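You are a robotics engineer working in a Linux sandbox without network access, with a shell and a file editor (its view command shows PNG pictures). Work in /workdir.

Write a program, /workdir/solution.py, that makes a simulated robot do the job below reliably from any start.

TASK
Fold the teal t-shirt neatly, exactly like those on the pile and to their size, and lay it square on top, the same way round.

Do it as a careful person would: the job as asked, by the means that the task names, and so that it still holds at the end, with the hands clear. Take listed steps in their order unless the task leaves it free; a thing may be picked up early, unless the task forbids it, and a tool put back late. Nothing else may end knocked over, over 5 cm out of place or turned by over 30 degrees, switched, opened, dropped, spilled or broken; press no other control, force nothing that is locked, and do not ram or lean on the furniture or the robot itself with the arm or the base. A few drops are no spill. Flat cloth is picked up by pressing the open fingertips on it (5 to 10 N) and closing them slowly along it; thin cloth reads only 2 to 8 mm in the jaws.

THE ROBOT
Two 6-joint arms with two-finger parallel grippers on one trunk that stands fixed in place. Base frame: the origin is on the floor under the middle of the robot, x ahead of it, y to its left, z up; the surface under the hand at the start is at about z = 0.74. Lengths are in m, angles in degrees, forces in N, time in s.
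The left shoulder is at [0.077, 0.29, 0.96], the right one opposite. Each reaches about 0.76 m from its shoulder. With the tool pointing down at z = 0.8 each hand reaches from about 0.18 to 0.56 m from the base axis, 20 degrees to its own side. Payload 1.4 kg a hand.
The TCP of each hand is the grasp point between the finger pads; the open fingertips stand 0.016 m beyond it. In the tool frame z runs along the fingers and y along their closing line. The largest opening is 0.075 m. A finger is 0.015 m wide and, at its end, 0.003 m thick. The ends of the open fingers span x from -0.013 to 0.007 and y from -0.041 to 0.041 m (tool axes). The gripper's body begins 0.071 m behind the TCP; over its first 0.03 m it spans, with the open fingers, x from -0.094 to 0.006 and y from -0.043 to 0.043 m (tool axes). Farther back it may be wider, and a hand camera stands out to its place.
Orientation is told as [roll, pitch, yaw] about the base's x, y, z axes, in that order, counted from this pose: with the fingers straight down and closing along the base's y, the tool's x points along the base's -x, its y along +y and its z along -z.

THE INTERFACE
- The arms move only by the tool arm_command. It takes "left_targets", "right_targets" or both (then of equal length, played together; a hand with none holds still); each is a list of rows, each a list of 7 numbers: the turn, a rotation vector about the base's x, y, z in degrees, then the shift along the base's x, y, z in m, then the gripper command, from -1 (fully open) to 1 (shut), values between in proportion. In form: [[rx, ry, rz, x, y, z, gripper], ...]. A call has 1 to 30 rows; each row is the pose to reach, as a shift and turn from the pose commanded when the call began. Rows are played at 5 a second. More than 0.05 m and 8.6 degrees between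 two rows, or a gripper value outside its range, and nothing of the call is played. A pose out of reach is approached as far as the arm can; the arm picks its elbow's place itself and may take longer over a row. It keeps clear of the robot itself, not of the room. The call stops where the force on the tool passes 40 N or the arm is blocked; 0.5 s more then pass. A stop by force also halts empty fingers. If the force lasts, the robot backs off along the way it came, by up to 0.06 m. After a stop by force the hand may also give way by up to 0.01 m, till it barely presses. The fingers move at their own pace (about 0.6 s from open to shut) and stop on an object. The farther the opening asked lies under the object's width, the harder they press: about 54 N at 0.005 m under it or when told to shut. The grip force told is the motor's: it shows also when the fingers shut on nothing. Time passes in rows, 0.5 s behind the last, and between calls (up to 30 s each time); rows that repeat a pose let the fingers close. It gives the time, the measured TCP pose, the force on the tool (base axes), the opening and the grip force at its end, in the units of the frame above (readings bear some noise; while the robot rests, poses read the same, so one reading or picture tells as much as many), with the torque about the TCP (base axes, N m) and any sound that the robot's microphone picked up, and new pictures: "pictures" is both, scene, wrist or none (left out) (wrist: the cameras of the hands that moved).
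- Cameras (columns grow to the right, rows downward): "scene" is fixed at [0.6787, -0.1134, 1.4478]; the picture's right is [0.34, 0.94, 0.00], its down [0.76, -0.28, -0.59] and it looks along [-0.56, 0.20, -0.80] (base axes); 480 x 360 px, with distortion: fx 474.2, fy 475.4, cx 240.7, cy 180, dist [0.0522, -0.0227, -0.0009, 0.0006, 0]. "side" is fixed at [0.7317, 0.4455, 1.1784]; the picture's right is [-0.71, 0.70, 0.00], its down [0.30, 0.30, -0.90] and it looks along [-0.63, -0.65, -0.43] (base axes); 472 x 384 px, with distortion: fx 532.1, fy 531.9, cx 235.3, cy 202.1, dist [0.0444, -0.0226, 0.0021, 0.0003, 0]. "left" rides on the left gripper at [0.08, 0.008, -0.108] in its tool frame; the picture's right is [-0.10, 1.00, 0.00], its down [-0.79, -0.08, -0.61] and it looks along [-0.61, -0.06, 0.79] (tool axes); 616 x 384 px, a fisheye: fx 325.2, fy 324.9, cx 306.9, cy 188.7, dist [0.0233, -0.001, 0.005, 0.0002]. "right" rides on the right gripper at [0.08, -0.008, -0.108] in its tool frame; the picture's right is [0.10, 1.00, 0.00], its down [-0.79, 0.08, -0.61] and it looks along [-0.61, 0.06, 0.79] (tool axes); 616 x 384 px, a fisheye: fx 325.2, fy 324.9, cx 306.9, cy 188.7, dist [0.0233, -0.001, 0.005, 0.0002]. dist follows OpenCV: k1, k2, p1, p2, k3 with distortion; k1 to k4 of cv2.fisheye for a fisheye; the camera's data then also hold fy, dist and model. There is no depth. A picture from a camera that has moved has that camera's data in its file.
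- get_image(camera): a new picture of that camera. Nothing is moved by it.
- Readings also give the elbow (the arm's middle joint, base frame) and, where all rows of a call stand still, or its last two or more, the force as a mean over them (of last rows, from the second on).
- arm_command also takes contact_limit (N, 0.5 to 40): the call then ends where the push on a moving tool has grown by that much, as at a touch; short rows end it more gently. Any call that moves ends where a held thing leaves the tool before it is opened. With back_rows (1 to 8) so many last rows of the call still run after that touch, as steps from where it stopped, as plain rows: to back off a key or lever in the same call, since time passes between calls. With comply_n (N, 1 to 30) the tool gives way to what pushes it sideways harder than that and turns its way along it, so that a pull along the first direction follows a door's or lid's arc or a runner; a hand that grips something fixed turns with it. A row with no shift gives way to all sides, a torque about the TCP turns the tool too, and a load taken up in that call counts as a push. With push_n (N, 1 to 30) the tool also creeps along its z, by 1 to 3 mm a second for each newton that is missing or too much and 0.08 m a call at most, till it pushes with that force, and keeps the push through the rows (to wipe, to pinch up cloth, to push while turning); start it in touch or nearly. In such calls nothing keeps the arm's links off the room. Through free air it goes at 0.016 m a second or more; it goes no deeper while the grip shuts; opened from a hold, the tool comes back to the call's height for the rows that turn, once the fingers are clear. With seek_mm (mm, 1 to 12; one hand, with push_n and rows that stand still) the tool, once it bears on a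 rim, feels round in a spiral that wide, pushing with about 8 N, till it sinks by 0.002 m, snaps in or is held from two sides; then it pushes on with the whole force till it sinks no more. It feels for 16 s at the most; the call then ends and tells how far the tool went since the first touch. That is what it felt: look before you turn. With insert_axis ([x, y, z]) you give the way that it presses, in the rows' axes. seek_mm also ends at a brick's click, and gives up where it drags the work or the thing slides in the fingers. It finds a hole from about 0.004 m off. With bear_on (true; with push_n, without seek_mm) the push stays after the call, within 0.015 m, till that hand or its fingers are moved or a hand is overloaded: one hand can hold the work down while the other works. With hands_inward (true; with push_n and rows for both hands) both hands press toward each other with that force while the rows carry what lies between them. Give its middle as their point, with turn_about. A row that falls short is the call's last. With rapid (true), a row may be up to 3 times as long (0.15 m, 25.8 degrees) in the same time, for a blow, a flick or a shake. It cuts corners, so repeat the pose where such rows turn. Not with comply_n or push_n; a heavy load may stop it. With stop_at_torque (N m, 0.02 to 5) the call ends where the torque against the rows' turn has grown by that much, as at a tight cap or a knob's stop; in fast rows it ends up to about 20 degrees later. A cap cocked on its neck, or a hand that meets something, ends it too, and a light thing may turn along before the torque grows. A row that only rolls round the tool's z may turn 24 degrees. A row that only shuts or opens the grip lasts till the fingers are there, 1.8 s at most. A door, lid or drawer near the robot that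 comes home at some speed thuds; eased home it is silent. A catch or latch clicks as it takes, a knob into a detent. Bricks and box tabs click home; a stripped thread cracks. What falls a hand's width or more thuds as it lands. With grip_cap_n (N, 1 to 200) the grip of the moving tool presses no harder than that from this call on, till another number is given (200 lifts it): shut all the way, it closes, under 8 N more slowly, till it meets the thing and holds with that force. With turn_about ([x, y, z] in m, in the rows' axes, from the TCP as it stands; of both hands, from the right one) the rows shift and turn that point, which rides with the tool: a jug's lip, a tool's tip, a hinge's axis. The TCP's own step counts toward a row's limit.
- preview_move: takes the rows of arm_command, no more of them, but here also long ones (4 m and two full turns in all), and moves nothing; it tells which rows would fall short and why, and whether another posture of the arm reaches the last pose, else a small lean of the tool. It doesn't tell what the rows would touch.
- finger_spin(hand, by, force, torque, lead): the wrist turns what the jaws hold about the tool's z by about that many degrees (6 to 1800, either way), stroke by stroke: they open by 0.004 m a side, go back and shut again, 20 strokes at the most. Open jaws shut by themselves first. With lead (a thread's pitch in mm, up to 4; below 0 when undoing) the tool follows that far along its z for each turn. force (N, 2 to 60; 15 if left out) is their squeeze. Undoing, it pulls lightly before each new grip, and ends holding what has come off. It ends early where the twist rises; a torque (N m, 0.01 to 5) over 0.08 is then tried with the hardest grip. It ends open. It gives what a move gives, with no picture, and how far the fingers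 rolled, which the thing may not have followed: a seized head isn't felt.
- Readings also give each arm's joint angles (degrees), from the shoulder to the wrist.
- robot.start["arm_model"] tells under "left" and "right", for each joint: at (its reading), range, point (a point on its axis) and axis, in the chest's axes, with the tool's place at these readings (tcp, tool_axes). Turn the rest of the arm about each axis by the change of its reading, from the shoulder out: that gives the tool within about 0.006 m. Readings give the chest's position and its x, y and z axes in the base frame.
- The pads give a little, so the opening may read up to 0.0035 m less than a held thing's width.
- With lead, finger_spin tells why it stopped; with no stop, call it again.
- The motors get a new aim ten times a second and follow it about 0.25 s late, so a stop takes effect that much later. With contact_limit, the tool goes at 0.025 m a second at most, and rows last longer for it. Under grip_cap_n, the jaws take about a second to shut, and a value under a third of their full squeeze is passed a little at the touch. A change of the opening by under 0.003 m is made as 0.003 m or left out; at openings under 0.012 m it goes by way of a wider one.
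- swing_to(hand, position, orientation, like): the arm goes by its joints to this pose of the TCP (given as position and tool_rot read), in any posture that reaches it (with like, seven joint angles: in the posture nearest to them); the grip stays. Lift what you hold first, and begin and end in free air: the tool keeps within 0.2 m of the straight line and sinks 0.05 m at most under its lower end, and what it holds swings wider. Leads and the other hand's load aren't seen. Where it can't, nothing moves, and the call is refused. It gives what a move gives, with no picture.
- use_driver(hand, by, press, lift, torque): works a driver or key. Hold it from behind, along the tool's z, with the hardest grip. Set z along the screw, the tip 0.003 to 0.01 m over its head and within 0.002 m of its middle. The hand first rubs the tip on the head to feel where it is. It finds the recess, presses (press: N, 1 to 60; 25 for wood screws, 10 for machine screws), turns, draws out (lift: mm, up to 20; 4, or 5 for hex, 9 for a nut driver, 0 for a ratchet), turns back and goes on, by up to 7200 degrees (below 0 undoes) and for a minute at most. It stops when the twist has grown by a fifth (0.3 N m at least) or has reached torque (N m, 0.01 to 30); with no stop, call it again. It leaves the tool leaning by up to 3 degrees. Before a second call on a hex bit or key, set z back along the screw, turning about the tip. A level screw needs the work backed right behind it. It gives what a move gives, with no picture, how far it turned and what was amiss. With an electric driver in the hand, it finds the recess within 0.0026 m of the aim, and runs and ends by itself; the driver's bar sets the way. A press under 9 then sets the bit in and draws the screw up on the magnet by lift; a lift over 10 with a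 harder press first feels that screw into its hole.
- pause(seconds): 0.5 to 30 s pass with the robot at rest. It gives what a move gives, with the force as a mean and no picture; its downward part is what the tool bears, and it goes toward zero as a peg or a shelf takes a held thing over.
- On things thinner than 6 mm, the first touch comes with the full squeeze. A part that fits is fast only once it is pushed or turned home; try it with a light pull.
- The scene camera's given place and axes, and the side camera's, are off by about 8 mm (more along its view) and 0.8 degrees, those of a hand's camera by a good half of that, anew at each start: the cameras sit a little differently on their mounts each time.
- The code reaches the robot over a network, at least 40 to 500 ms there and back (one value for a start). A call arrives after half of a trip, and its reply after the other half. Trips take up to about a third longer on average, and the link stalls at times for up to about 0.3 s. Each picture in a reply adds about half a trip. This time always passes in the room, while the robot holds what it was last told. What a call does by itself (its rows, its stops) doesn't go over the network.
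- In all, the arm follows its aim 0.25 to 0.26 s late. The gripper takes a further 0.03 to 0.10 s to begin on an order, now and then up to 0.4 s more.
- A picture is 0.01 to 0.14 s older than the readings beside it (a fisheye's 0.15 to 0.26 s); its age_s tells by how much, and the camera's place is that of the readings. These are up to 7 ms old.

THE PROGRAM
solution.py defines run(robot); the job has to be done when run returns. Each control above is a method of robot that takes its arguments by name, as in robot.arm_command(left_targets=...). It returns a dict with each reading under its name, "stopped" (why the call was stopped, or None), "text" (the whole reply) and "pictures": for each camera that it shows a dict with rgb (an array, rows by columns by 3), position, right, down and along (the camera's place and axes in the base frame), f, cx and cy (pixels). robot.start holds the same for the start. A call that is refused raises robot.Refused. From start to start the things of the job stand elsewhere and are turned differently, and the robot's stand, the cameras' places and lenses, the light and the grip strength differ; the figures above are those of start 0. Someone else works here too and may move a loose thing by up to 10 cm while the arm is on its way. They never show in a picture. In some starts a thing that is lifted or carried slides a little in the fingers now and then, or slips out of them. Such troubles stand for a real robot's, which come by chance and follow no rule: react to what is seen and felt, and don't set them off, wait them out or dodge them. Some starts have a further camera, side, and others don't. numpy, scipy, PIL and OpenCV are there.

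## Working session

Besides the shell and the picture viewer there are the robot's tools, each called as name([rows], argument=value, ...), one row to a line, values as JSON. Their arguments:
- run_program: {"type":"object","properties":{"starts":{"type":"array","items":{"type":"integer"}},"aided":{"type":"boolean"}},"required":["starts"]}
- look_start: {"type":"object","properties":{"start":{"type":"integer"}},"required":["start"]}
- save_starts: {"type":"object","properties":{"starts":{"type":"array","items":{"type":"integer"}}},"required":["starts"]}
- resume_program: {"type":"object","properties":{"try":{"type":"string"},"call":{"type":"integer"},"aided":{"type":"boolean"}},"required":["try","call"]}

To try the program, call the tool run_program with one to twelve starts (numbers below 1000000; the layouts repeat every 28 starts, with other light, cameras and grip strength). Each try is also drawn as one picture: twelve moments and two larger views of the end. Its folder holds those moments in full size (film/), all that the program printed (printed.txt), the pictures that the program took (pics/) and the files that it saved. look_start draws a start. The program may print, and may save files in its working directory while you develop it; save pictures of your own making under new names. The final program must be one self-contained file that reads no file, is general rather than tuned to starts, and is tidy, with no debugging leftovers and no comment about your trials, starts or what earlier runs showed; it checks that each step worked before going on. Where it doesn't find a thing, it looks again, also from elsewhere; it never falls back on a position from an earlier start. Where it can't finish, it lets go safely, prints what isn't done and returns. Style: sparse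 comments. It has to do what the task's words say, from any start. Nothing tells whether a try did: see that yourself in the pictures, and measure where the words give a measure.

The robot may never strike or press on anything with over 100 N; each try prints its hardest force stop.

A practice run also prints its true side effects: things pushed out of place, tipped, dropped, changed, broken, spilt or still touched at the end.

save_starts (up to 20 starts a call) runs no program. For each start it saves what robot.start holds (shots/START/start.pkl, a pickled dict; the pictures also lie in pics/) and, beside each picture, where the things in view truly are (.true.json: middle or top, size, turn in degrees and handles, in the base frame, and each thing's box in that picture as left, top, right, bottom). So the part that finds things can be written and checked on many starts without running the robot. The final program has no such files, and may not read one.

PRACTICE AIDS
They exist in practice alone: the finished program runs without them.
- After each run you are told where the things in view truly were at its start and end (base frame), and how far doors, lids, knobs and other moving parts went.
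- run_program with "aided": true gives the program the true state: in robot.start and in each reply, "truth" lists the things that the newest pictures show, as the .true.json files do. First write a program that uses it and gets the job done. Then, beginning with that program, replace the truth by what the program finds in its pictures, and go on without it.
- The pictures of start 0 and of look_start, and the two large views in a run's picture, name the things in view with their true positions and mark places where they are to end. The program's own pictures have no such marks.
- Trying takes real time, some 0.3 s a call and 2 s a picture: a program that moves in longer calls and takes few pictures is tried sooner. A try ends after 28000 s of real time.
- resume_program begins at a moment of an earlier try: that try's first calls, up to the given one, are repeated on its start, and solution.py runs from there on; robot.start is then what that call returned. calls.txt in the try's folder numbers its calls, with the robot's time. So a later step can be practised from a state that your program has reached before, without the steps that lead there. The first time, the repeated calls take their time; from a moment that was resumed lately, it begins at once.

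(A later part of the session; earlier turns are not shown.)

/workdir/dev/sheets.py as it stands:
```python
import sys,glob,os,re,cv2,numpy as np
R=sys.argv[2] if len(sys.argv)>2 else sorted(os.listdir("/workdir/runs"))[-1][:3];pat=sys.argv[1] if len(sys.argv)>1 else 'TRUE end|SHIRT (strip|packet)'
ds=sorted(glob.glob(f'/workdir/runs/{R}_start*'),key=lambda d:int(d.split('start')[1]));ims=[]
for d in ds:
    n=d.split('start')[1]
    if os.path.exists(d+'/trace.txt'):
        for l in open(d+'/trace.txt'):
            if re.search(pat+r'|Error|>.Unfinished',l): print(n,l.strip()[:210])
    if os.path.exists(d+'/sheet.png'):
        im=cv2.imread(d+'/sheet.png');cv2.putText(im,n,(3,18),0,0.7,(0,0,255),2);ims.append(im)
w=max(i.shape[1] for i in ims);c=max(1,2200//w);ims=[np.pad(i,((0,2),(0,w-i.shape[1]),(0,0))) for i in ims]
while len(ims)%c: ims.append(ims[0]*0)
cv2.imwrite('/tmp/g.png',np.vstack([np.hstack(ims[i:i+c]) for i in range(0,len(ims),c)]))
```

run_program(starts=[3,11,24,4,6,21,19,25,16,2,22,27], aided=true)

```text
start 3: the program ran to its end; ended at 272 s after 101 calls; force stops 0; side effects: none; picture: runs/040_start3/film.png
truly, at the start (base frame, m): teal t-shirt middle [0.432, 0.071, 0.742], its own corners (two of the hem, then the upper outer ends) [[0.187, -0.075, 0.742], [0.215, 0.257, 0.742], [0.568, 0.313, 0.743], [0.525, -0.19, 0.743]], the middle of its top edge [0.634, 0.054, 0.742], 100% lying open; folded teal t-shirt middle [0.345, -0.4, 0.792], turned -115.0 degrees; folded teal t-shirt middle [0.351, -0.403, 0.771], turned -114.0 degrees; folded teal t-shirt middle [0.348, -0.394, 0.75], turned -117.0 degrees
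truly, at the end (base frame, m): teal t-shirt middle [0.331, -0.387, 0.819], its own corners (two of the hem, then the upper outer ends) [[0.46, -0.376, 0.81], [0.422, -0.46, 0.814], [0.375, -0.362, 0.823], [0.311, -0.455, 0.812]], the middle of its top edge [0.434, -0.42, 0.805], 25% lying open; folded teal t-shirt middle [0.345, -0.4, 0.792], turned -115.0 degrees; folded teal t-shirt middle [0.351, -0.403, 0.771], turned -114.0 degrees; folded teal t-shirt middle [0.348, -0.394, 0.75], turned -117.0 degrees

start 11: the program ran to its end; ended at 272 s after 101 calls; force stops 0; side effects: none; picture: runs/040_start11/film.png
truly, at the start (base frame, m): teal t-shirt middle [0.457, 0.138, 0.742], its own corners (two of the hem, then the upper outer ends) [[0.275, -0.081, 0.742], [0.191, 0.241, 0.742], [0.504, 0.412, 0.743], [0.632, -0.077, 0.743]], the middle of its top edge [0.653, 0.19, 0.742], 100% lying open; folded teal t-shirt middle [0.4, -0.312, 0.792], turned -107.0 degrees; folded teal t-shirt middle [0.408, -0.32, 0.771], turned -106.0 degrees; folded teal t-shirt middle [0.404, -0.312, 0.75], turned -108.0 degrees
truly, at the end (base frame, m): teal t-shirt middle [0.388, -0.305, 0.819], its own corners (two of the hem, then the upper outer ends) [[0.466, -0.327, 0.815], [0.448, -0.345, 0.805], [0.446, -0.312, 0.832], [0.415, -0.364, 0.818]], the middle of its top edge [0.497, -0.331, 0.804], 26% lying open; folded teal t-shirt middle [0.4, -0.312, 0.792], turned -107.0 degrees; folded teal t-shirt middle [0.408, -0.32, 0.771], turned -106.0 degrees; folded teal t-shirt middle [0.404, -0.312, 0.75], turned -108.0 degrees

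start 24: the program ran to its end; ended at 276 s after 101 calls; force stops 0; side effects: none; picture: runs/040_start24/film.png
truly, at the start (base frame, m): teal t-shirt middle [0.49, 0.125, 0.742], its own corners (two of the hem, then the upper outer ends) [[0.265, -0.05, 0.742], [0.252, 0.283, 0.742], [0.595, 0.382, 0.743], [0.614, -0.123, 0.743]], the middle of its top edge [0.693, 0.133, 0.742], 100% lying open; folded teal t-shirt middle [0.476, -0.351, 0.792], turned -117.0 degrees; folded teal t-shirt middle [0.483, -0.353, 0.771], turned -116.0 degrees; folded teal t-shirt middle [0.479, -0.345, 0.75], turned -119.0 degrees
truly, at the end (base frame, m): teal t-shirt middle [0.471, -0.346, 0.819], its own corners (two of the hem, then the upper outer ends) [[0.579, -0.367, 0.81], [0.551, -0.408, 0.811], [0.528, -0.351, 0.821], [0.497, -0.401, 0.824]], the middle of its top edge [0.569, -0.397, 0.823], 26% lying open; folded teal t-shirt middle [0.476, -0.351, 0.792], turned -117.0 degrees; folded teal t-shirt middle [0.483, -0.353, 0.771], turned -116.0 degrees; folded teal t-shirt middle [0.479, -0.345, 0.75], turned -119.0 degrees

start 4: the program ran to its end; ended at 271 s after 100 calls; force stops 0; side effects: none; picture: runs/040_start4/film.png
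truly, at the start (base frame, m): teal t-shirt middle [0.507, 0.106, 0.742], its own corners (two of the hem, then the upper outer ends) [[0.258, -0.033, 0.742], [0.296, 0.298, 0.742], [0.65, 0.344, 0.743], [0.592, -0.158, 0.743]], the middle of its top edge [0.709, 0.083, 0.742], 100% lying open; folded teal t-shirt middle [0.398, -0.348, 0.792], turned -78.0 degrees; folded teal t-shirt middle [0.41, -0.343, 0.771], turned -77.0 degrees; folded teal t-shirt middle [0.403, -0.338, 0.75], turned -79.0 degrees
truly, at the end (base frame, m): teal t-shirt middle [0.385, -0.34, 0.818], its own corners (two of the hem, then the upper outer ends) [[0.452, -0.279, 0.82], [0.479, -0.316, 0.808], [0.436, -0.305, 0.821], [0.462, -0.352, 0.818]], the middle of its top edge [0.49, -0.314, 0.809], 27% lying open; folded teal t-shirt middle [0.398, -0.348, 0.792], turned -78.0 degrees; folded teal t-shirt middle [0.41, -0.343, 0.771], turned -77.0 degrees; folded teal t-shirt middle [0.403, -0.338, 0.75], turned -79.0 degrees

start 6: the program ran to its end; ended at 276 s after 99 calls; force stops 0; side effects: none; picture: runs/040_start6/film.png
truly, at the start (base frame, m): teal t-shirt middle [0.513, -0.094, 0.742], its own corners (two of the hem, then the upper outer ends) [[0.283, -0.263, 0.742], [0.28, 0.07, 0.742], [0.625, 0.16, 0.743], [0.631, -0.345, 0.743]], the middle of its top edge [0.716, -0.092, 0.742], 100% lying open; folded teal t-shirt middle [0.525, -0.467, 0.792], turned -84.0 degrees
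truly, at the end (base frame, m): teal t-shirt middle [0.52, -0.458, 0.816], its own corners (two of the hem, then the upper outer ends) [[0.618, -0.427, 0.812], [0.619, -0.46, 0.808], [0.553, -0.411, 0.82], [0.587, -0.48, 0.812]], the middle of its top edge [0.628, -0.449, 0.808], 27% lying open; folded teal t-shirt middle [0.525, -0.467, 0.792], turned -84.0 degrees; folded teal t-shirt middle [0.538, -0.463, 0.771], turned -83.0 degrees; folded teal t-shirt middle [0.531, -0.46, 0.75], turned -86.0 degrees

start 21: the program ran to its end; ended at 285 s after 100 calls; force stops 0; side effects: none; picture: runs/040_start21/film.png
truly, at the start (base frame, m): teal t-shirt middle [0.516, 0.046, 0.742], its own corners (two of the hem, then the upper outer ends) [[0.282, -0.117, 0.742], [0.287, 0.215, 0.742], [0.635, 0.296, 0.743], [0.627, -0.208, 0.743]], the middle of its top edge [0.719, 0.043, 0.742], 100% lying open; folded teal t-shirt middle [0.482, -0.425, 0.792], turned -104.0 degrees; folded teal t-shirt middle [0.491, -0.435, 0.771], turned -103.0 degrees; folded teal t-shirt middle [0.486, -0.427, 0.75], turned -105.0 degrees
truly, at the end (base frame, m): teal t-shirt middle [0.481, -0.41, 0.815], its own corners (two of the hem, then the upper outer ends) [[0.583, -0.389, 0.812], [0.588, -0.434, 0.813], [0.531, -0.416, 0.817], [0.523, -0.465, 0.813]], the middle of its top edge [0.587, -0.434, 0.816], 27% lying open; folded teal t-shirt middle [0.482, -0.425, 0.792], turned -104.0 degrees; folded teal t-shirt middle [0.491, -0.435, 0.771], turned -103.0 degrees; folded teal t-shirt middle [0.486, -0.427, 0.75], turned -105.0 degrees

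start 19: the program ran to its end; ended at 318 s after 101 calls; force stops 0; side effects: none; picture: runs/040_start19/film.png
truly, at the start (base frame, m): teal t-shirt middle [0.486, -0.007, 0.742], its own corners (two of the hem, then the upper outer ends) [[0.239, -0.149, 0.742], [0.273, 0.182, 0.742], [0.626, 0.233, 0.743], [0.575, -0.27, 0.743]], the middle of its top edge [0.688, -0.027, 0.742], 100% lying open; folded teal t-shirt middle [0.295, -0.397, 0.792], turned -90.0 degrees; folded teal t-shirt middle [0.308, -0.398, 0.771], turned -89.0 degrees; folded teal t-shirt middle [0.3, -0.395, 0.75], turned -91.0 degrees
truly, at the end (base frame, m): teal t-shirt middle [0.279, -0.39, 0.816], its own corners (two of the hem, then the upper outer ends) [[0.373, -0.353, 0.812], [0.379, -0.368, 0.816], [0.311, -0.336, 0.818], [0.325, -0.461, 0.803]], the middle of its top edge [0.383, -0.384, 0.819], 24% lying open; folded teal t-shirt middle [0.295, -0.397, 0.792], turned -90.0 degrees; folded teal t-shirt middle [0.308, -0.398, 0.771], turned -89.0 degrees; folded teal t-shirt middle [0.3, -0.395, 0.75], turned -91.0 degrees

start 25: the program ran to its end; ended at 300 s after 101 calls; force stops 0; side effects: none; picture: runs/040_start25/film.png
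truly, at the start (base frame, m): teal t-shirt middle [0.423, -0.094, 0.742], its own corners (two of the hem, then the upper outer ends) [[0.223, -0.298, 0.742], [0.167, 0.031, 0.742], [0.493, 0.174, 0.743], [0.579, -0.323, 0.743]], the middle of its top edge [0.623, -0.06, 0.742], 100% lying open; folded teal t-shirt middle [0.469, -0.533, 0.792], turned -109.0 degrees; folded teal t-shirt middle [0.477, -0.54, 0.771], turned -107.0 degrees; folded teal t-shirt middle [0.472, -0.531, 0.75], turned -110.0 degrees
truly, at the end (base frame, m): teal t-shirt middle [0.469, -0.53, 0.816], its own corners (two of the hem, then the upper outer ends) [[0.56, -0.538, 0.813], [0.56, -0.59, 0.81], [0.542, -0.508, 0.818], [0.509, -0.591, 0.819]], the middle of its top edge [0.575, -0.563, 0.803], 27% lying open; folded teal t-shirt middle [0.467, -0.532, 0.792], turned -108.0 degrees; folded teal t-shirt middle [0.477, -0.54, 0.771], turned -108.0 degrees; folded teal t-shirt middle [0.472, -0.531, 0.75], turned -110.0 degrees

start 16: the program ran to its end; ended at 286 s after 100 calls; force stops 0; side effects: none; picture: runs/040_start16/film.png
truly, at the start (base frame, m): teal t-shirt middle [0.574, 0.123, 0.742], its own corners (two of the hem, then the upper outer ends) [[0.373, -0.08, 0.742], [0.318, 0.249, 0.742], [0.646, 0.391, 0.743], [0.729, -0.107, 0.743]], the middle of its top edge [0.774, 0.156, 0.742], 100% lying open; folded teal t-shirt middle [0.559, -0.318, 0.792], turned -67.0 degrees
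truly, at the end (base frame, m): teal t-shirt middle [0.547, -0.301, 0.819], its own corners (two of the hem, then the upper outer ends) [[0.593, -0.225, 0.807], [0.619, -0.289, 0.808], [0.6, -0.248, 0.806], [0.617, -0.284, 0.818]], the middle of its top edge [0.669, -0.268, 0.814], 29% lying open; folded teal t-shirt middle [0.559, -0.318, 0.792], turned -67.0 degrees; folded teal t-shirt middle [0.569, -0.32, 0.771], turned -66.0 degrees; folded teal t-shirt middle [0.562, -0.315, 0.75], turned -68.0 degrees

start 2: the program ran to its end; ended at 320 s after 108 calls; force stops 0; side effects: none; picture: runs/040_start2/film.png
truly, at the start (base frame, m): teal t-shirt middle [0.555, 0.153, 0.742], its own corners (two of the hem, then the upper outer ends) [[0.351, -0.046, 0.742], [0.301, 0.283, 0.742], [0.631, 0.419, 0.743], [0.706, -0.08, 0.743]], the middle of its top edge [0.756, 0.183, 0.742], 100% lying open; folded teal t-shirt middle [0.562, -0.273, 0.792], turned -106.0 degrees; folded teal t-shirt middle [0.571, -0.281, 0.771], turned -105.0 degrees; folded teal t-shirt middle [0.566, -0.273, 0.75], turned -107.0 degrees
truly, at the end (base frame, m): teal t-shirt middle [0.563, -0.275, 0.819], its own corners (two of the hem, then the upper outer ends) [[0.677, -0.238, 0.814], [0.64, -0.354, 0.808], [0.626, -0.273, 0.824], [0.605, -0.305, 0.811]], the middle of its top edge [0.67, -0.292, 0.803], 28% lying open; folded teal t-shirt middle [0.56, -0.274, 0.792], turned -102.0 degrees; folded teal t-shirt middle [0.569, -0.283, 0.771], turned -103.0 degrees; folded teal t-shirt middle [0.564, -0.274, 0.75], turned -106.0 degrees

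start 22: the program ran to its end; ended at 273 s after 101 calls; force stops 0; side effects: none; picture: runs/040_start22/film.png
truly, at the start (base frame, m): teal t-shirt middle [0.519, 0.052, 0.742], its own corners (two of the hem, then the upper outer ends) [[0.304, -0.134, 0.742], [0.274, 0.197, 0.742], [0.609, 0.313, 0.743], [0.656, -0.189, 0.743]], the middle of its top edge [0.721, 0.071, 0.742], 100% lying open; folded teal t-shirt middle [0.488, -0.308, 0.792], turned -85.0 degrees; folded teal t-shirt middle [0.5, -0.304, 0.771], turned -84.0 degrees; folded teal t-shirt middle [0.494, -0.301, 0.75], turned -87.0 degrees
truly, at the end (base frame, m): teal t-shirt middle [0.472, -0.309, 0.818], its own corners (two of the hem, then the upper outer ends) [[0.58, -0.278, 0.812], [0.578, -0.297, 0.814], [0.502, -0.3, 0.833], [0.527, -0.366, 0.808]], the middle of its top edge [0.58, -0.303, 0.816], 24% lying open; folded teal t-shirt middle [0.488, -0.308, 0.792], turned -85.0 degrees; folded teal t-shirt middle [0.5, -0.304, 0.771], turned -84.0 degrees; folded teal t-shirt middle [0.494, -0.301, 0.75], turned -87.0 degrees

start 27: the program ran to its end; ended at 280 s after 94 calls; force stops 0; side effects: none; picture: runs/040_start27/film.png
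truly, at the start (base frame, m): teal t-shirt middle [0.494, -0.035, 0.742], its own corners (two of the hem, then the upper outer ends) [[0.303, -0.247, 0.742], [0.233, 0.079, 0.742], [0.553, 0.236, 0.743], [0.659, -0.257, 0.743]], the middle of its top edge [0.692, 0.008, 0.742], 100% lying open; folded teal t-shirt middle [0.453, -0.531, 0.792], turned -67.0 degrees; folded teal t-shirt middle [0.463, -0.533, 0.771], turned -66.0 degrees; folded teal t-shirt middle [0.456, -0.528, 0.75], turned -69.0 degrees
truly, at the end (base frame, m): teal t-shirt middle [0.438, -0.531, 0.819], its own corners (two of the hem, then the upper outer ends) [[0.516, -0.484, 0.808], [0.53, -0.503, 0.81], [0.475, -0.487, 0.826], [0.504, -0.558, 0.819]], the middle of its top edge [0.532, -0.485, 0.806], 25% lying open; folded teal t-shirt middle [0.453, -0.531, 0.792], turned -67.0 degrees; folded teal t-shirt middle [0.463, -0.533, 0.771], turned -66.0 degrees; folded teal t-shirt middle [0.456, -0.528, 0.75], turned -69.0 degrees
```

```bash
cd /workdir/dev; python3 score.py; python3 sheets.py zzzz >/dev/null
```

```text
   2 neck 111   5 hd  -3 pr  -6 wid 162 208 over   4  16 fold -104 hem  -4 th 40 dr -4. -0.7 off 0.026 [-2. -1.] 
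   3 neck  89  19 hd   5 pr   4 wid 160 160 over  -2 -10 fold -117 hem   6 th 42 dr 4. -10.5 off 0.011  
   4 neck  97  14 hd   6 pr   4 wid 151 199 over  24 -14 fold -123 hem -11 th 40 dr -4. 1.7 off 0.01  
   6 neck 104   7 hd   4 pr   0 wid 155 196 over  18 -12 fold -103 hem  -7 th 35 dr -6. 0.7 off 0.008  
  11 neck  98  10 hd   1 pr  -2 wid 159 168 over  -4 -18 fold -118 hem -30 th 46 dr 0. -2.4 off 0.011  
  16 neck 121   3 hd   3 pr  -2 wid 163 186 over  22 -26 fold -110 hem -53 th 42 dr -5. -4.5 off 0.026  
  19 neck  88  13 hd   7 pr   4 wid 149 180 over  12 -14 fold -114 hem  -4 th 43 dr 2. -3.8 off 0.016  
  21 neck 104  17 hd   7 pr   4 wid 154 183 over  18 -14 fold -117 hem   1 th 34 dr 1. -5.0 off 0.014  
  22 neck  92  -3 hd   2 pr   0 wid 142 177 over  -4  -8 fold -117 hem   2 th 42 dr 8. -4.4 off 0.01  
  24 neck 104   1 hd   2 pr   2 wid 150 183 over   2  -8 fold -108 hem  -5 th 46 dr 8. -4.7 off 0.009  
  25 neck 112   4 hd   1 pr   2 wid 157 195 over   8  -2 fold -109 hem  -6 th 33 dr -2. 0.2 off 0.014 [-2.  0.] 
  27 neck  91  11 hd   2 pr   2 wid 156 176 over   6 -18 fold -113 hem  -9 th 43 dr -6. 0.4 off 0.008  
mean neck 100.9  8.4 hd  3.1 pr  1.0 wid 154 184 over   8 -10 fold -112 hem -10 th 40
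sd   neck   9.9  6.4 hd  2.7 pr  3.0 wid   5  13 over   9   9 fold    5 hem  15 th  4
```

View /tmp/g.png

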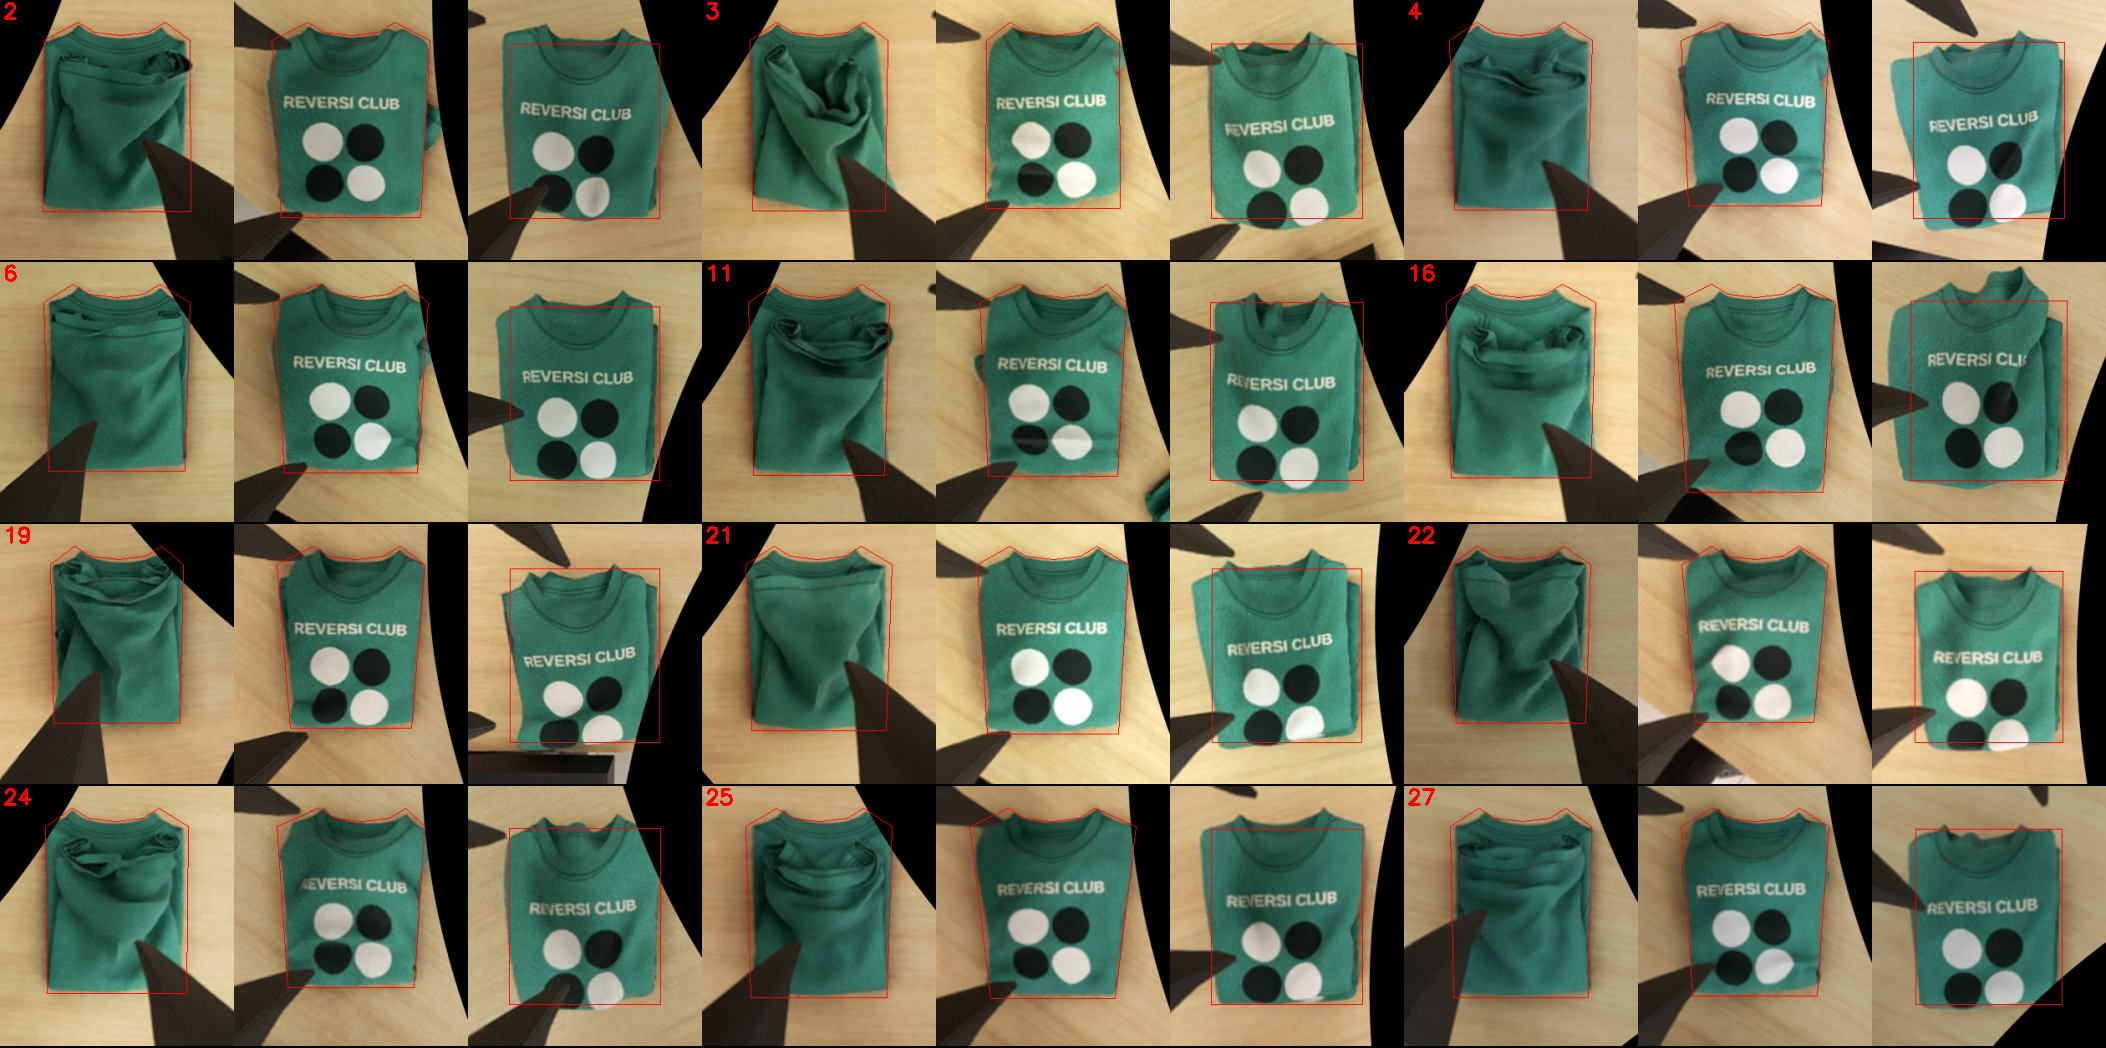

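```bash
cd /workdir/dev; ls; wc -l core.py motion.py pile.py survey.py job.py devlog.py hooks.py var.py; cat job.py
```

```text
alt.py
b.sh
base0.py
cam.py
common.py
core.py
devlog.py
drag.py
e1.py
e10.py
e11.py
e12.py
e13.py
e2.py
e3.py
e4.py
e5.py
e6.py
e7.py
e8.py
e9.py
ed.py
end.sh
grid.py
hem.py
hooks.py
job.py
kin.py
laid.py
lib.py
mk.py
motion.py
old
ori.py
pile.py
piles.txt
pnp.pkl
raw.py
reach.py
replay.py
sc.py
score.py
seg.py
sheets.py
show.sh
sizes.py
st.py
stg.py
survey.py
t1.py
t10.py
t11.py
t12.py
t2.py
t3.py
t4.py
t5.py
t6.py
t7.py
t8.py
t9.py
var.py
  396 core.py
  194 motion.py
  113 pile.py
  113 survey.py
  403 job.py
   46 devlog.py
   43 hooks.py
    1 var.py
 1309 total


# ---------------------------------------------------------------- making room

CUFF = np.array([0.325, 0.218])  # where the inner finger presses to pinch a sleeve
HAND_ROOM = box(0.40, 0.52)
NEAREST_PINCH = 0.27  # nearer than this the hands meet the robot's own stand


def strain(robot, table, pile, places, angle, slack=0.0):
    """How far the arms must stretch to fold a shirt with its hem at each place; infinite without room for it."""
    def at(points):
        return places[:, None] + Frame(0, 0, angle).world(points)

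    border = np.vstack([np.linspace(a, b, 12) for a, b in zip(HAND_ROOM, np.roll(HAND_ROOM, -1, 0))])
    beside = np.abs(pile.frame.local(at(border)) - [pile.size[0] / 2, 0]) - pile.size / 2
    room = ((np.linalg.norm(np.maximum(beside, 0), axis=2).min(1) > 0.03 - slack)
            & (table.depth(at(PATTERN)).min(1) > 0.025 - slack)
            & (at([[0.04, 0.075], [0.04, -0.075]])[..., 0].min(1) > NEAREST_PINCH + 0.012 - slack))
    cost = 0.01 * angle ** 2
    for hand, side in SIDE.items():
        spots = at(np.array([CUFF, [CUFF[0], -0.02], [0.37, 0.075]]) * [1, side])
        cost = cost + (np.maximum(np.linalg.norm(spots - robot.arms[hand].points[0, :2], axis=2) - 0.47, 0) ** 2).sum(1)
    return np.where(room, cost, np.inf)


def best_place(robot, table, pile, shirt):
    """A frame with room to fold in, within easy reach and not far from the shirt."""
    places = Frame(0, 0, 0).grid(np.arange(0.2, 0.42, 0.005), np.arange(-0.25, 0.25, 0.01), 0)[..., :2].reshape(-1, 2)
    best = np.inf, None
    for angle in np.radians(np.arange(-20, 21, 2)):
        way = places + Frame(0, 0, angle).world([0.22, 0]) - shirt.frame.world([0.22, 0])
        costs = (strain(robot, table, pile, places, angle) + 0.12 * np.linalg.norm(way, axis=1)
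                 + 0.04 * abs(wrap(angle - shirt.frame.angle)))
        if costs.min() < best[0]:
            best = costs.min(), Frame(*places[costs.argmin()], angle)
    if best[1] is None:
        raise Unfinished("there is no room to fold the shirt")
    return best


def touching(robot, hand, frame, u, v, yaw=0, least=0):
    """A pose with both fingertips on the cloth that leans no more than it takes to get there; None if out of reach."""
    poses = (Aim(frame.at(u, v, TABLE + 0.001 + 0.005 * np.sin(np.radians(lean))), frame.tool(yaw, lean))
             for lean in range(least, 43, 3))
    return next((aim for aim in poses if robot.reaches(hand, aim)), None)


def each(aims, shift=0.0, rows=1, **changes):
    return {**{hand: aim.but(shift, **changes) for hand, aim in aims.items()}, "rows": rows}


def hovering(robot, aims):
    return {hand: robot.near(hand, aim.but(0.07 * UP)) for hand, aim in aims.items()}


def approach(robot, shirt, aims):
    """Brings the hands over their aims; False if the shirt is no longer under them."""
    return robot.travel(hovering(robot, aims)) and shirt.still_there(robot.views(*aims))


def handholds(robot, shirt, goal):
    """Spots for the left and right hand from which the shirt is drawn to the goal with the least cloth pushed ahead."""
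    cloth = Frame(0, 0, 0).grid(np.arange(0.01, 0.44, 0.02), np.arange(-0.25, 0.26, 0.02), 0)
    cloth = cloth[covered(cloth, shirt.shape)][:, :2]
    way = shirt.frame.local(goal.world(cloth)) - cloth
    way /= np.linalg.norm(way, axis=1)[:, None] + 1e-9
    friction = np.r_[way.mean(0), (cloth[:, 0] * way[:, 1] - cloth[:, 1] * way[:, 0]).mean()]

    def pushed(pair):
        (a, b), (c, d) = pair
        pulls = (np.linalg.pinv([[1, 0, 1, 0], [0, 1, 0, 1], [-b, a, -d, c]]) @ friction).reshape(2, 2)
        sizes = np.linalg.norm(pulls, axis=1) + 1e-9
        ahead = pair + np.arange(0, 0.5, 0.01)[:, None, None] * pulls / sizes[:, None]
        return sizes @ (covered(ahead, shirt.shape).sum(0) + 5)

    @functools.cache
    def poses(hand, u, v):
        return [f.at(u, v)[0] > NEAREST_PINCH and touching(robot, hand, f, u, v) for f in (shirt.frame, goal)]

    pairs = [np.array([[a, 0.11], [b, -0.11]]) for a, b in itertools.product((0.04, 0.08, 0.14, 0.22, 0.29, 0.36), repeat=2)]
    for pair in sorted(pairs, key=pushed):
        start, end = (dict(zip(HANDS, aims)) for aims in zip(*(poses(hand, *spot) for hand, spot in zip(HANDS, pair))))
        if all([*start.values(), *end.values()]):
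            return pair, start, end
    raise Unfinished("the shirt lies out of reach")


def slide(robot, shirt, goal):
    """Presses the shirt with both open hands and slides it to a frame; False if it was no longer under them."""
    spots, start, end = handholds(robot, shirt, goal)
    note("slide", spots.ravel(), (shirt.frame.local(goal.origin) * 1e3).round(), np.degrees(goal.angle - shirt.frame.angle).round())  # dev
    apart = (spots - spots.mean(0)) / np.linalg.norm(spots[0] - spots[1])
    taut = {hand: end[hand].but(goal.axes[:, :2] @ (0.008 * out)) for hand, out in zip(HANDS, apart)}
    if not approach(robot, shirt, start):
        return False
    robot.move(each(start, 0.007 * UP, 2), each(start, rows=2, press=5), {},
               each(taut, rows=int(shirt.frame.gap(goal, spots) / 0.015) + 2, press=5), {})
    now = {hand: robot.aims[hand].but(press=0) for hand in HANDS}
    robot.move(each(now, 0.005 * UP, 2), each(now, 0.08 * UP))
    return True


# ---------------------------------------------------------------- folding

def pinch(robot, shirt, aims, outward, span, force=6):
    """Presses one finger of each hand on its aim and draws the other up to it from outward; False if any holds nothing."""
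    wide = {hand: aim.but(outward[hand] * span / 2, opening=span) for hand, aim in aims.items()}
    shut = {hand: aim.but(outward[hand] * 0.002, opening=0) for hand, aim in aims.items()}
    if not approach(robot, shirt, wide):
        return False
    done = robot.move(each(wide, 0.006 * UP, 3), each(wide, rows=2, press=force), {}, each(shut, rows=4, press=force), {"rows": 2})
    if done and all(robot.holds(hand) for hand in aims):
        return True
    robot.move(each(wide, rows=3), each(wide, 0.08 * UP))
    return False


def swing(robot, starts, ends, height, rows, fullness):
    """Carries the pinches over in an arc."""
    legs = []
    for t in np.linspace(0, 1, rows + 1)[1:]:
        k = (t + (1 - np.cos(t * np.pi)) / 2) / 2
        legs.append({})
        for hand, start in starts.items():
            aim = start.toward(ends[hand], k).but(opening=0)
            rise = (ends[hand].tip[2] - start.tip[2]) * (min(1, 3.5 * t) - k)
            legs[-1][hand] = aim.but(UP * (rise + height * abs(np.sin(t * np.pi)) ** fullness))
    return robot.move(*legs, pace=0.048)


def let_go(robot, onward, sweep, opening, lift=0.08):
    """Opens the pinches and strokes their tufts flat with the trailing finger."""
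    aims = {hand: robot.aims[hand].but(opening=opening, press=0) for hand in onward}
    for shift, up, rows in ((opening / 2 - 0.002, 0, 2), (sweep, 0, 3), (sweep - 0.01, lift, 3)):
        yield {**{hand: aim.but(onward[hand] * shift + up * UP) for hand, aim in aims.items()}, "rows": rows}


def fold_side(robot, shirt, pile, hand):
    """Takes a sleeve by its cuff and lays that side of the shirt over the back."""
    side, frame = SIDE[hand], shirt.frame
    outward = side * frame.axes[:, 1]
    start = touching(robot, hand, frame, CUFF[0], side * CUFF[1])
    if start is None:
        raise Unfinished(f"the {hand} hand cannot reach the sleeve")
    crease = pile.size[1] / 2 + P.get("vf", 0.006)
    end = start.but(tip=frame.at(CUFF[0] + P.get("du", 0.01), side * (2 * crease - CUFF[1]), TABLE + 0.014))
    for sweep in (0.045, 0.03, 0.01):
        farthest = robot.stretched(hand, end.but(-outward * sweep))
        if farthest:
            break
    else:
        raise Unfinished(f"the {hand} hand cannot reach across the shirt")
    note("side", hand, sweep, farthest.axes[2, 2].round(2))  # dev
    if pinch(robot, shirt, {hand: start}, {hand: outward}, 0.044):
        swing(robot, {hand: start}, {hand: end.but(axes=farthest.axes)}, P.get("sH", 0.035), P.get("sn", 10), 0.6)
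        robot.move(*let_go(robot, {hand: -outward}, sweep, 0.02))


def fold_hem(robot, shirt, pile):
    """Takes the hem in both hands and lays it on the shoulders."""
    frame, (hem, low, high, _) = shirt.frame, shirt.sizes
    onward, bite = frame.axes[:, 0], P.get("d", 0.04)
    crease = NECK - pile.size[0] - P.get("long", 0.006)
    starts, ends = {}, {}
    for hand, side in SIDE.items():
        starts[hand] = touching(robot, hand, frame, hem + bite, side * (low - P.get("inset", 0.018)), -90 * side, P.get("lean", 33))
        if starts[hand] is None:
            raise Unfinished(f"the {hand} hand cannot reach the hem")
        ends[hand] = starts[hand].but(tip=frame.at(2 * crease - hem - bite - 0.036, side * (high - P.get("inset2", 0.02)), TABLE + P.get("zend", 0.027)))
        tilts = (ends[hand].tilted(-frame.axes[:, 1], tilt) for tilt in range(P.get("tilt", 0), 50, 3))
        ends[hand] = next((aim for aim in tilts if robot.reaches(hand, aim.but(0.04 * onward))), None)
        if ends[hand] is None:
            raise Unfinished(f"the {hand} hand cannot reach the shoulders")
    if pinch(robot, shirt, starts, dict.fromkeys(HANDS, -onward), bite + P.get("out", 0.014), 5):
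        swing(robot, starts, ends, P.get("H", 0.12), 14, 0.7)
        robot.move(*let_go(robot, dict.fromkeys(HANDS, onward), 0.04, P.get("op", 0.03)))
        return Shirt("packet", frame, (crease, low, high, 0))
    return shirt


# ---------------------------------------------------------------- onto the pile

# Ways of the held edge: distance toward the collar, height and the tool's tilt.
FLIP_LIFT = ((.04, .03, 10), (.01, .13, 5))
FLIP_DRAPE = ((.24, .235, 5), (.23, .19, 10), (.19, .12, 20), (.13, .06, 20), (.07, .035, 20), (.025, .02, 15))
CARRY_LIFT = ((.04, .03, 35), (.05, .10, 60), (.07, .2, 65), (.09, .29, 65))
CARRY_DRAPE = ((.28, .24, 60), (.265, .19, 60), (.205, .11, 55), (.13, .06, 45), (.07, .035, 40), (.025, .02, 35))
CARRY_LEAVE = ((.01, .02, 35), (-.015, .02, 35), (-.005, .12, 25))
NEAREST_TIP = 0.2


def shove_path(robot, shirt, hand, goal):
    """Poses of the open hand on the packet's middle on its way to a goal; None if out of reach."""
    way, spin = goal.middle - shirt.middle, goal.frame.angle - shirt.frame.angle
    frames = [shirt.placed(shirt.middle + t * way, shirt.frame.angle + t * spin).frame for t in np.linspace(0, 1, 7)]
    best = np.inf, None
    for yaw in range(-180, 180, 15):
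        ends = [touching(robot, hand, frame, shirt.centre, 0, yaw) for frame in frames[::6]]
        path = [None] if None in ends else [touching(robot, hand, frame, shirt.centre, 0, yaw) for frame in frames]
        if None not in path:
            rolls = np.array([robot.arms[hand].solve(aim.tcp, aim.axes)[0][5] for aim in path])
            if np.abs(np.diff(rolls)).max() < 1.5:
                best = min(best, (max(aim.axes[2, 2] for aim in path) + 0.1 * np.abs(rolls).max(), path), key=lambda pair: pair[0])
    return best[1]


def shove(robot, shirt, hand, goal):
    """Presses the packet with one open hand and slides and turns it toward a goal; gives it as it should then lie."""
    spin = wrap(goal.frame.angle - shirt.frame.angle)
    spins = sorted((spin, spin - 2 * np.pi * np.sign(spin)), key=abs)[:1 + (abs(spin) > 2.5)]
    easy = np.array([0.37, 0.01 * SIDE[hand], TABLE])
    halts = [(goal.middle, angle) for angle in spins] + [(easy, angle) for angle in spins + [spin / 2, 0]]
    for middle, angle in halts:
        goal = shirt.placed(middle, shirt.frame.angle + angle)
        path = shove_path(robot, shirt, hand, goal)
        if path:
            break
    else:
        raise Unfinished("the folded shirt lies out of reach")
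    note("shove", (middle * 1e3).round(), np.degrees(angle).round(), [int(np.degrees(np.arccos(min(1, -a.axes[2, 2])))) for a in path])  # dev
    path = [aim.but(P.get("thick", 0.008) * UP, press=P.get("pf", 3)) for aim in path]
    if not approach(robot, shirt, {hand: path[0].but(press=0)}):
        return shirt
    robot.move({hand: path[0].but(0.02 * UP, press=0), "rows": 2}, {hand: path[0], "rows": 3}, {},
               *[{hand: aim} for aim in path[1:]], {}, pace=0.02)
    now = robot.aims[hand].but(press=0)
    robot.move({hand: now.but(0.01 * UP), "rows": 2}, {hand: robot.near(hand, now.but(0.09 * UP))})
    return goal


def take_edge(robot, shirt, frames, yaws, span, least, slant):
    """Grips the packet's edge at frames that point into it; False if a hand holds nothing."""
    behind, wide, shut = {}, {}, {}
    for hand, frame in frames.items():
        onward, across = frame.axes[:, 0], frame.axes[:, 1]
        for tilt, lean in itertools.product(range(slant, -1, -5), range(least, 43, 3)):
            closing = turn(-np.radians(tilt) * across) @ onward
            bite = 0.85 * span * closing @ onward
            tool = Aim(frame.at(0, 0, CLOTH + 0.005 * np.sin(np.radians(lean))), frame.tool(yaws[hand], lean)).tilted(-across, tilt)
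            if robot.reaches(hand, tool) and robot.reaches(hand, tool.but(onward * bite)):
                break
        else:
            raise Unfinished("the folded shirt lies out of reach")
        wide[hand], shut[hand] = tool.but(closing * span / 2 - 0.003 * onward, opening=span), tool.but(onward * bite, opening=0)
        behind[hand] = wide[hand].but(-0.012 * onward)
        note("pick", hand, tilt, lean)  # dev
    if not approach(robot, shirt, behind):
        return False
    done = robot.move(each(behind, 0.008 * UP, 3), each(behind, rows=2, press=3), each(wide, rows=2, press=3), {},
                      each(shut, rows=5, press=3), {"rows": 2})
    if done and all(robot.holds(hand) for hand in frames):
        return True
    robot.move(each(wide, rows=3), each(behind, 0.1 * UP))
    return False


def trailing(robot, hand, frame, yaw, lean, u, z, wanted, floor=TABLE, spare=0.0):
    """A pose over a frame's axis that the hand reaches, tilted along that axis as near to the wanted angle as can be."""
    choices = sorted(itertools.product(range(-60, 71, 5), range(-40, 41, 5), (0, 0.01, 0.02, 0.03)),
                     key=lambda c: abs(c[0] - wanted) + 2 * abs(c[1]) + 2000 * c[2])
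    back = spare * (UP / 2 - frame.axes[:, 0])
    for tilt, more, rise in choices:
        aim = Aim(frame.at(u, 0, z + rise), frame.tool(yaw, lean + more), 0).tilted(-frame.axes[:, 1], tilt)
        if all(pose.clears_stand and robot.reaches(hand, pose, floor) for pose in (aim, aim.but(back))):
            return aim
    raise Unfinished(f"the {hand} hand cannot reach {frame.at(u, 0, z).round(2)}")


def convey(robot, hands, *legs, pace=0.04):
    """Moves with the cloth in hand; where that fails it puts the cloth down and gives False."""
    if robot.move(*legs, pace=pace) and all(robot.holds(hand) for hand in hands):
        return True
    robot.release()
    return False


def turn_over(robot, shirt, goal):
    """Lifts the packet by its far, folded edge with both hands and lays it on its other face."""
    crease, inset = shirt.sizes[0], shirt.sizes[1] - P.get("cin", 0.03)
    frames = {hand: shirt.frame.moved(crease, -side * inset) for hand, side in SIDE.items()}
    ends = {hand: goal.frame.moved(crease, side * inset) for hand, side in SIDE.items()}
    legs = [{hand: trailing(robot, hand, frames[hand], 90 * side, 33, u, TABLE + z, tilt) for hand, side in SIDE.items()}
            for u, z, tilt in FLIP_LIFT]
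    legs += [{hand: trailing(robot, hand, ends[hand], -90 * side, 33, u, TABLE + z, tilt, spare=0.04 * (u < 0.05))
              for hand, side in SIDE.items()} for u, z, tilt in FLIP_DRAPE]
    if not (take_edge(robot, shirt, frames, {hand: 90 * side for hand, side in SIDE.items()}, 0.06, 33, 10)
            and convey(robot, HANDS, *legs)):
        return shirt
    robot.move(*let_go(robot, dict.fromkeys(HANDS, -goal.frame.axes[:, 0]), 0.035, 0.035))
    return goal


def drift(robot, shirt, frame, watcher):
    """How far aside and askew of a frame the packet has come down, as the free hand's camera shows it."""
    views = views_over(robot, frame.at(0.16, 0, TABLE + 0.02), watcher)
    robot.fly({watcher: resting(watcher)})
    crease, pinched = shirt.sizes[0], frame.moved(-0.1, 0).world(box(0.15, 0.4))
    fit = fit_shape(rims(views, shirt.level, pinched), both_sides, frame.moved(-crease, 0), shirt.sizes,
                    (0.001, 0.004, 0.004, 0.003), shirt.level - CLOTH)
    if fit is None:
        return 0.0, 0.0
    SHOTS["reh"] = np.hstack([rect(v, frame, shirt.level + .01, -0.04, 0.27, 0.14, 0.001, [frame.local(fit[0].world(both_sides(*fit[1])))]) for v in views[:P.get("nr", 1)]])  # dev
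    note("DRIFT", (frame.local(fit[0].at(crease, 0)) * 1e3).round(), np.degrees(fit[0].angle - frame.angle).round(1), (fit[1] * 1e3).round(), (np.array(shirt.sizes) * 1e3).round())  # dev
    return frame.local(fit[0].at(crease, 0))[1], fit[0].angle - frame.angle


def carry(robot, shirt, pile, hand):
    """Lifts the packet by its folded edge and drapes it onto the pile, collar first; False if it did not get there."""
    crease, collar = shirt.sizes[0], shirt.sizes[3]
    yaw = 90 if pile.frame.local(robot.arms[hand].points[0])[1] < 0 else -90
    aside = -np.sign(yaw) * P.get("gx", 0.008)  # the fingers widen to one side of their tips
    place = shirt.frame.moved(crease, 0, P.get("col", 1) * collar / (NECK - crease))

    def legs(way, frame, level):
        frame = frame.moved(0, aside)
        nearest = (NEAREST_TIP - frame.origin[0]) / frame.axes[0, 0]
        return [{hand: trailing(robot, hand, frame, yaw, 0, max(u, nearest), level + z, tilt, level)} for u, z, tilt in way]

    def lay(frame, level):
        drape = legs(CARRY_DRAPE, frame, level)
        note("tilts", yaw, [int(np.degrees(np.arcsin(a[hand].axes[:, 2] @ frame.axes[:, 0])).round()) for a in drape])  # dev
        return (convey(robot, [hand], *legs(CARRY_LIFT, place, TABLE), {"rows": 2})
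                and convey(robot, [hand], drape[0], {"rows": 8}, pace=0.025)
                and spy(robot, hand, frame, "hang")  # dev
                and convey(robot, [hand], *drape[1:], pace=0.049)
                and spy(robot, hand, frame, "laid")  # dev
                )

    if not (take_edge(robot, shirt, {hand: place.moved(0, aside)}, {hand: yaw}, 0.074, 0, 15) and lay(place, TABLE)):
        return False
    offset, skew = np.array(drift(robot, shirt, place, "left" if hand == "right" else "right")) * P.get("gain", 1)
    goal = pile.frame.moved(P.get("back", -0.004), -offset, -skew)
    if not lay(goal, pile.top):
        return False
    robot.move(*[each(leg, rows=3, opening=0.035) for leg in legs(CARRY_LEAVE, goal, pile.top)])
    return True


def check_stack(robot, pile):
    """Raises Unfinished unless the print on top lies as the pile's own did, one shirt higher."""
    views = views_over(robot, pile.middle + 0.02 * UP)
    top = level_of(views, pile.middle)
    ending(robot, pile, views)  # dev
    likeness, frame = pile.find_print(views, top)
    off = frame.gap(pile.frame, box(*pile.size))
    note("CHECK", round(likeness, 2), round(top - pile.top, 3), (pile.frame.local(frame.at(pile.size[0] / 2, 0)) * 1e3 - [pile.size[0] * 500, 0]).round(), np.degrees(frame.angle - pile.frame.angle).round(), round(off, 3))  # dev
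    if top < pile.top + 0.012 or likeness < 0.45:
        raise Unfinished("the shirt does not lie smooth on top of the pile")
    if off > 0.03:
        raise Unfinished(f"the shirt lies {off * 100:.0f} cm out of line with the pile")


def fold_and_stack(robot):
    frame, views = survey(robot)
    shirt = Shirt("flat", frame)
    pile = find_pile(robot, views, shirt.outline)
    table = Table(views, shirt.outline)
    slides, hand, side = 0, side_of(pile.middle), SIDE[side_of(pile.middle)]
    front = next((x for x in np.arange(0.24, 0.3, 0.005) if table.depth(np.array([x, 0])) > 0), 0.24)
    note("front", front)  # dev
    for _ in range(18):
        shirt = locate(robot, pile, shirt)
        note("SHIRT", shirt.stage, (shirt.middle[:2] * 1e3).round(), np.degrees(shirt.frame.angle).round(1), (np.array(shirt.sizes) * 1e3).round())  # dev
        if shirt.stage == "flat":
            least, goal = best_place(robot, table, pile, shirt)
            if slides < 3 and strain(robot, table, pile, shirt.frame.origin[None, :2], shirt.frame.angle, 0.012)[0] > least + 0.015:
                if slide(robot, shirt, goal):
                    shirt, slides = Shirt("flat", goal), slides + 1
            else:
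                fold_side(robot, shirt, pile, "left")
        elif shirt.stage == "one side":
            fold_side(robot, shirt, pile, "right")
        elif shirt.stage == "strip":
            shirt = fold_hem(robot, shirt, pile)
        else:
            face_down = shirt.placed([front + 0.11, 0.02 * side], side * np.radians(170))
            face_up = shirt.placed([front + 0.16, 0.02 * side], -side * np.radians(32))
            goal, play = (face_up, 0.17) if shirt.turned else (face_down, 0.35)
            if abs(wrap(shirt.frame.angle - goal.frame.angle)) > play or np.linalg.norm(goal.middle - shirt.middle) > 0.05:
                shirt = shove(robot, shirt, side_of(shirt.middle), goal)
            elif not shirt.turned:
                shirt = turn_over(robot, shirt, face_up)
            else:
                pile = (measure_pile(views_over(robot, pile.middle), pile.middle, shirt.outline)
                        or find_pile(robot, [], shirt.outline))
                if carry(robot, shirt, pile, hand):
                    return check_stack(robot, pile)
    raise Unfinished("too many steps had to be repeated")


def run(robot):
    hands = Robot(robot)
    try:
        fold_and_stack(hands)
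        print("The t-shirt lies folded on the pile.")
    except (Unfinished, robot.Refused) as trouble:
        print(f"The t-shirt is not folded and stacked as asked: {trouble}")
    try:
        hands.release()
        hands.travel({hand: resting(hand) for hand in HANDS})
    except (Unfinished, robot.Refused) as trouble:
        print(f"The hands are not back at rest: {trouble}")
```

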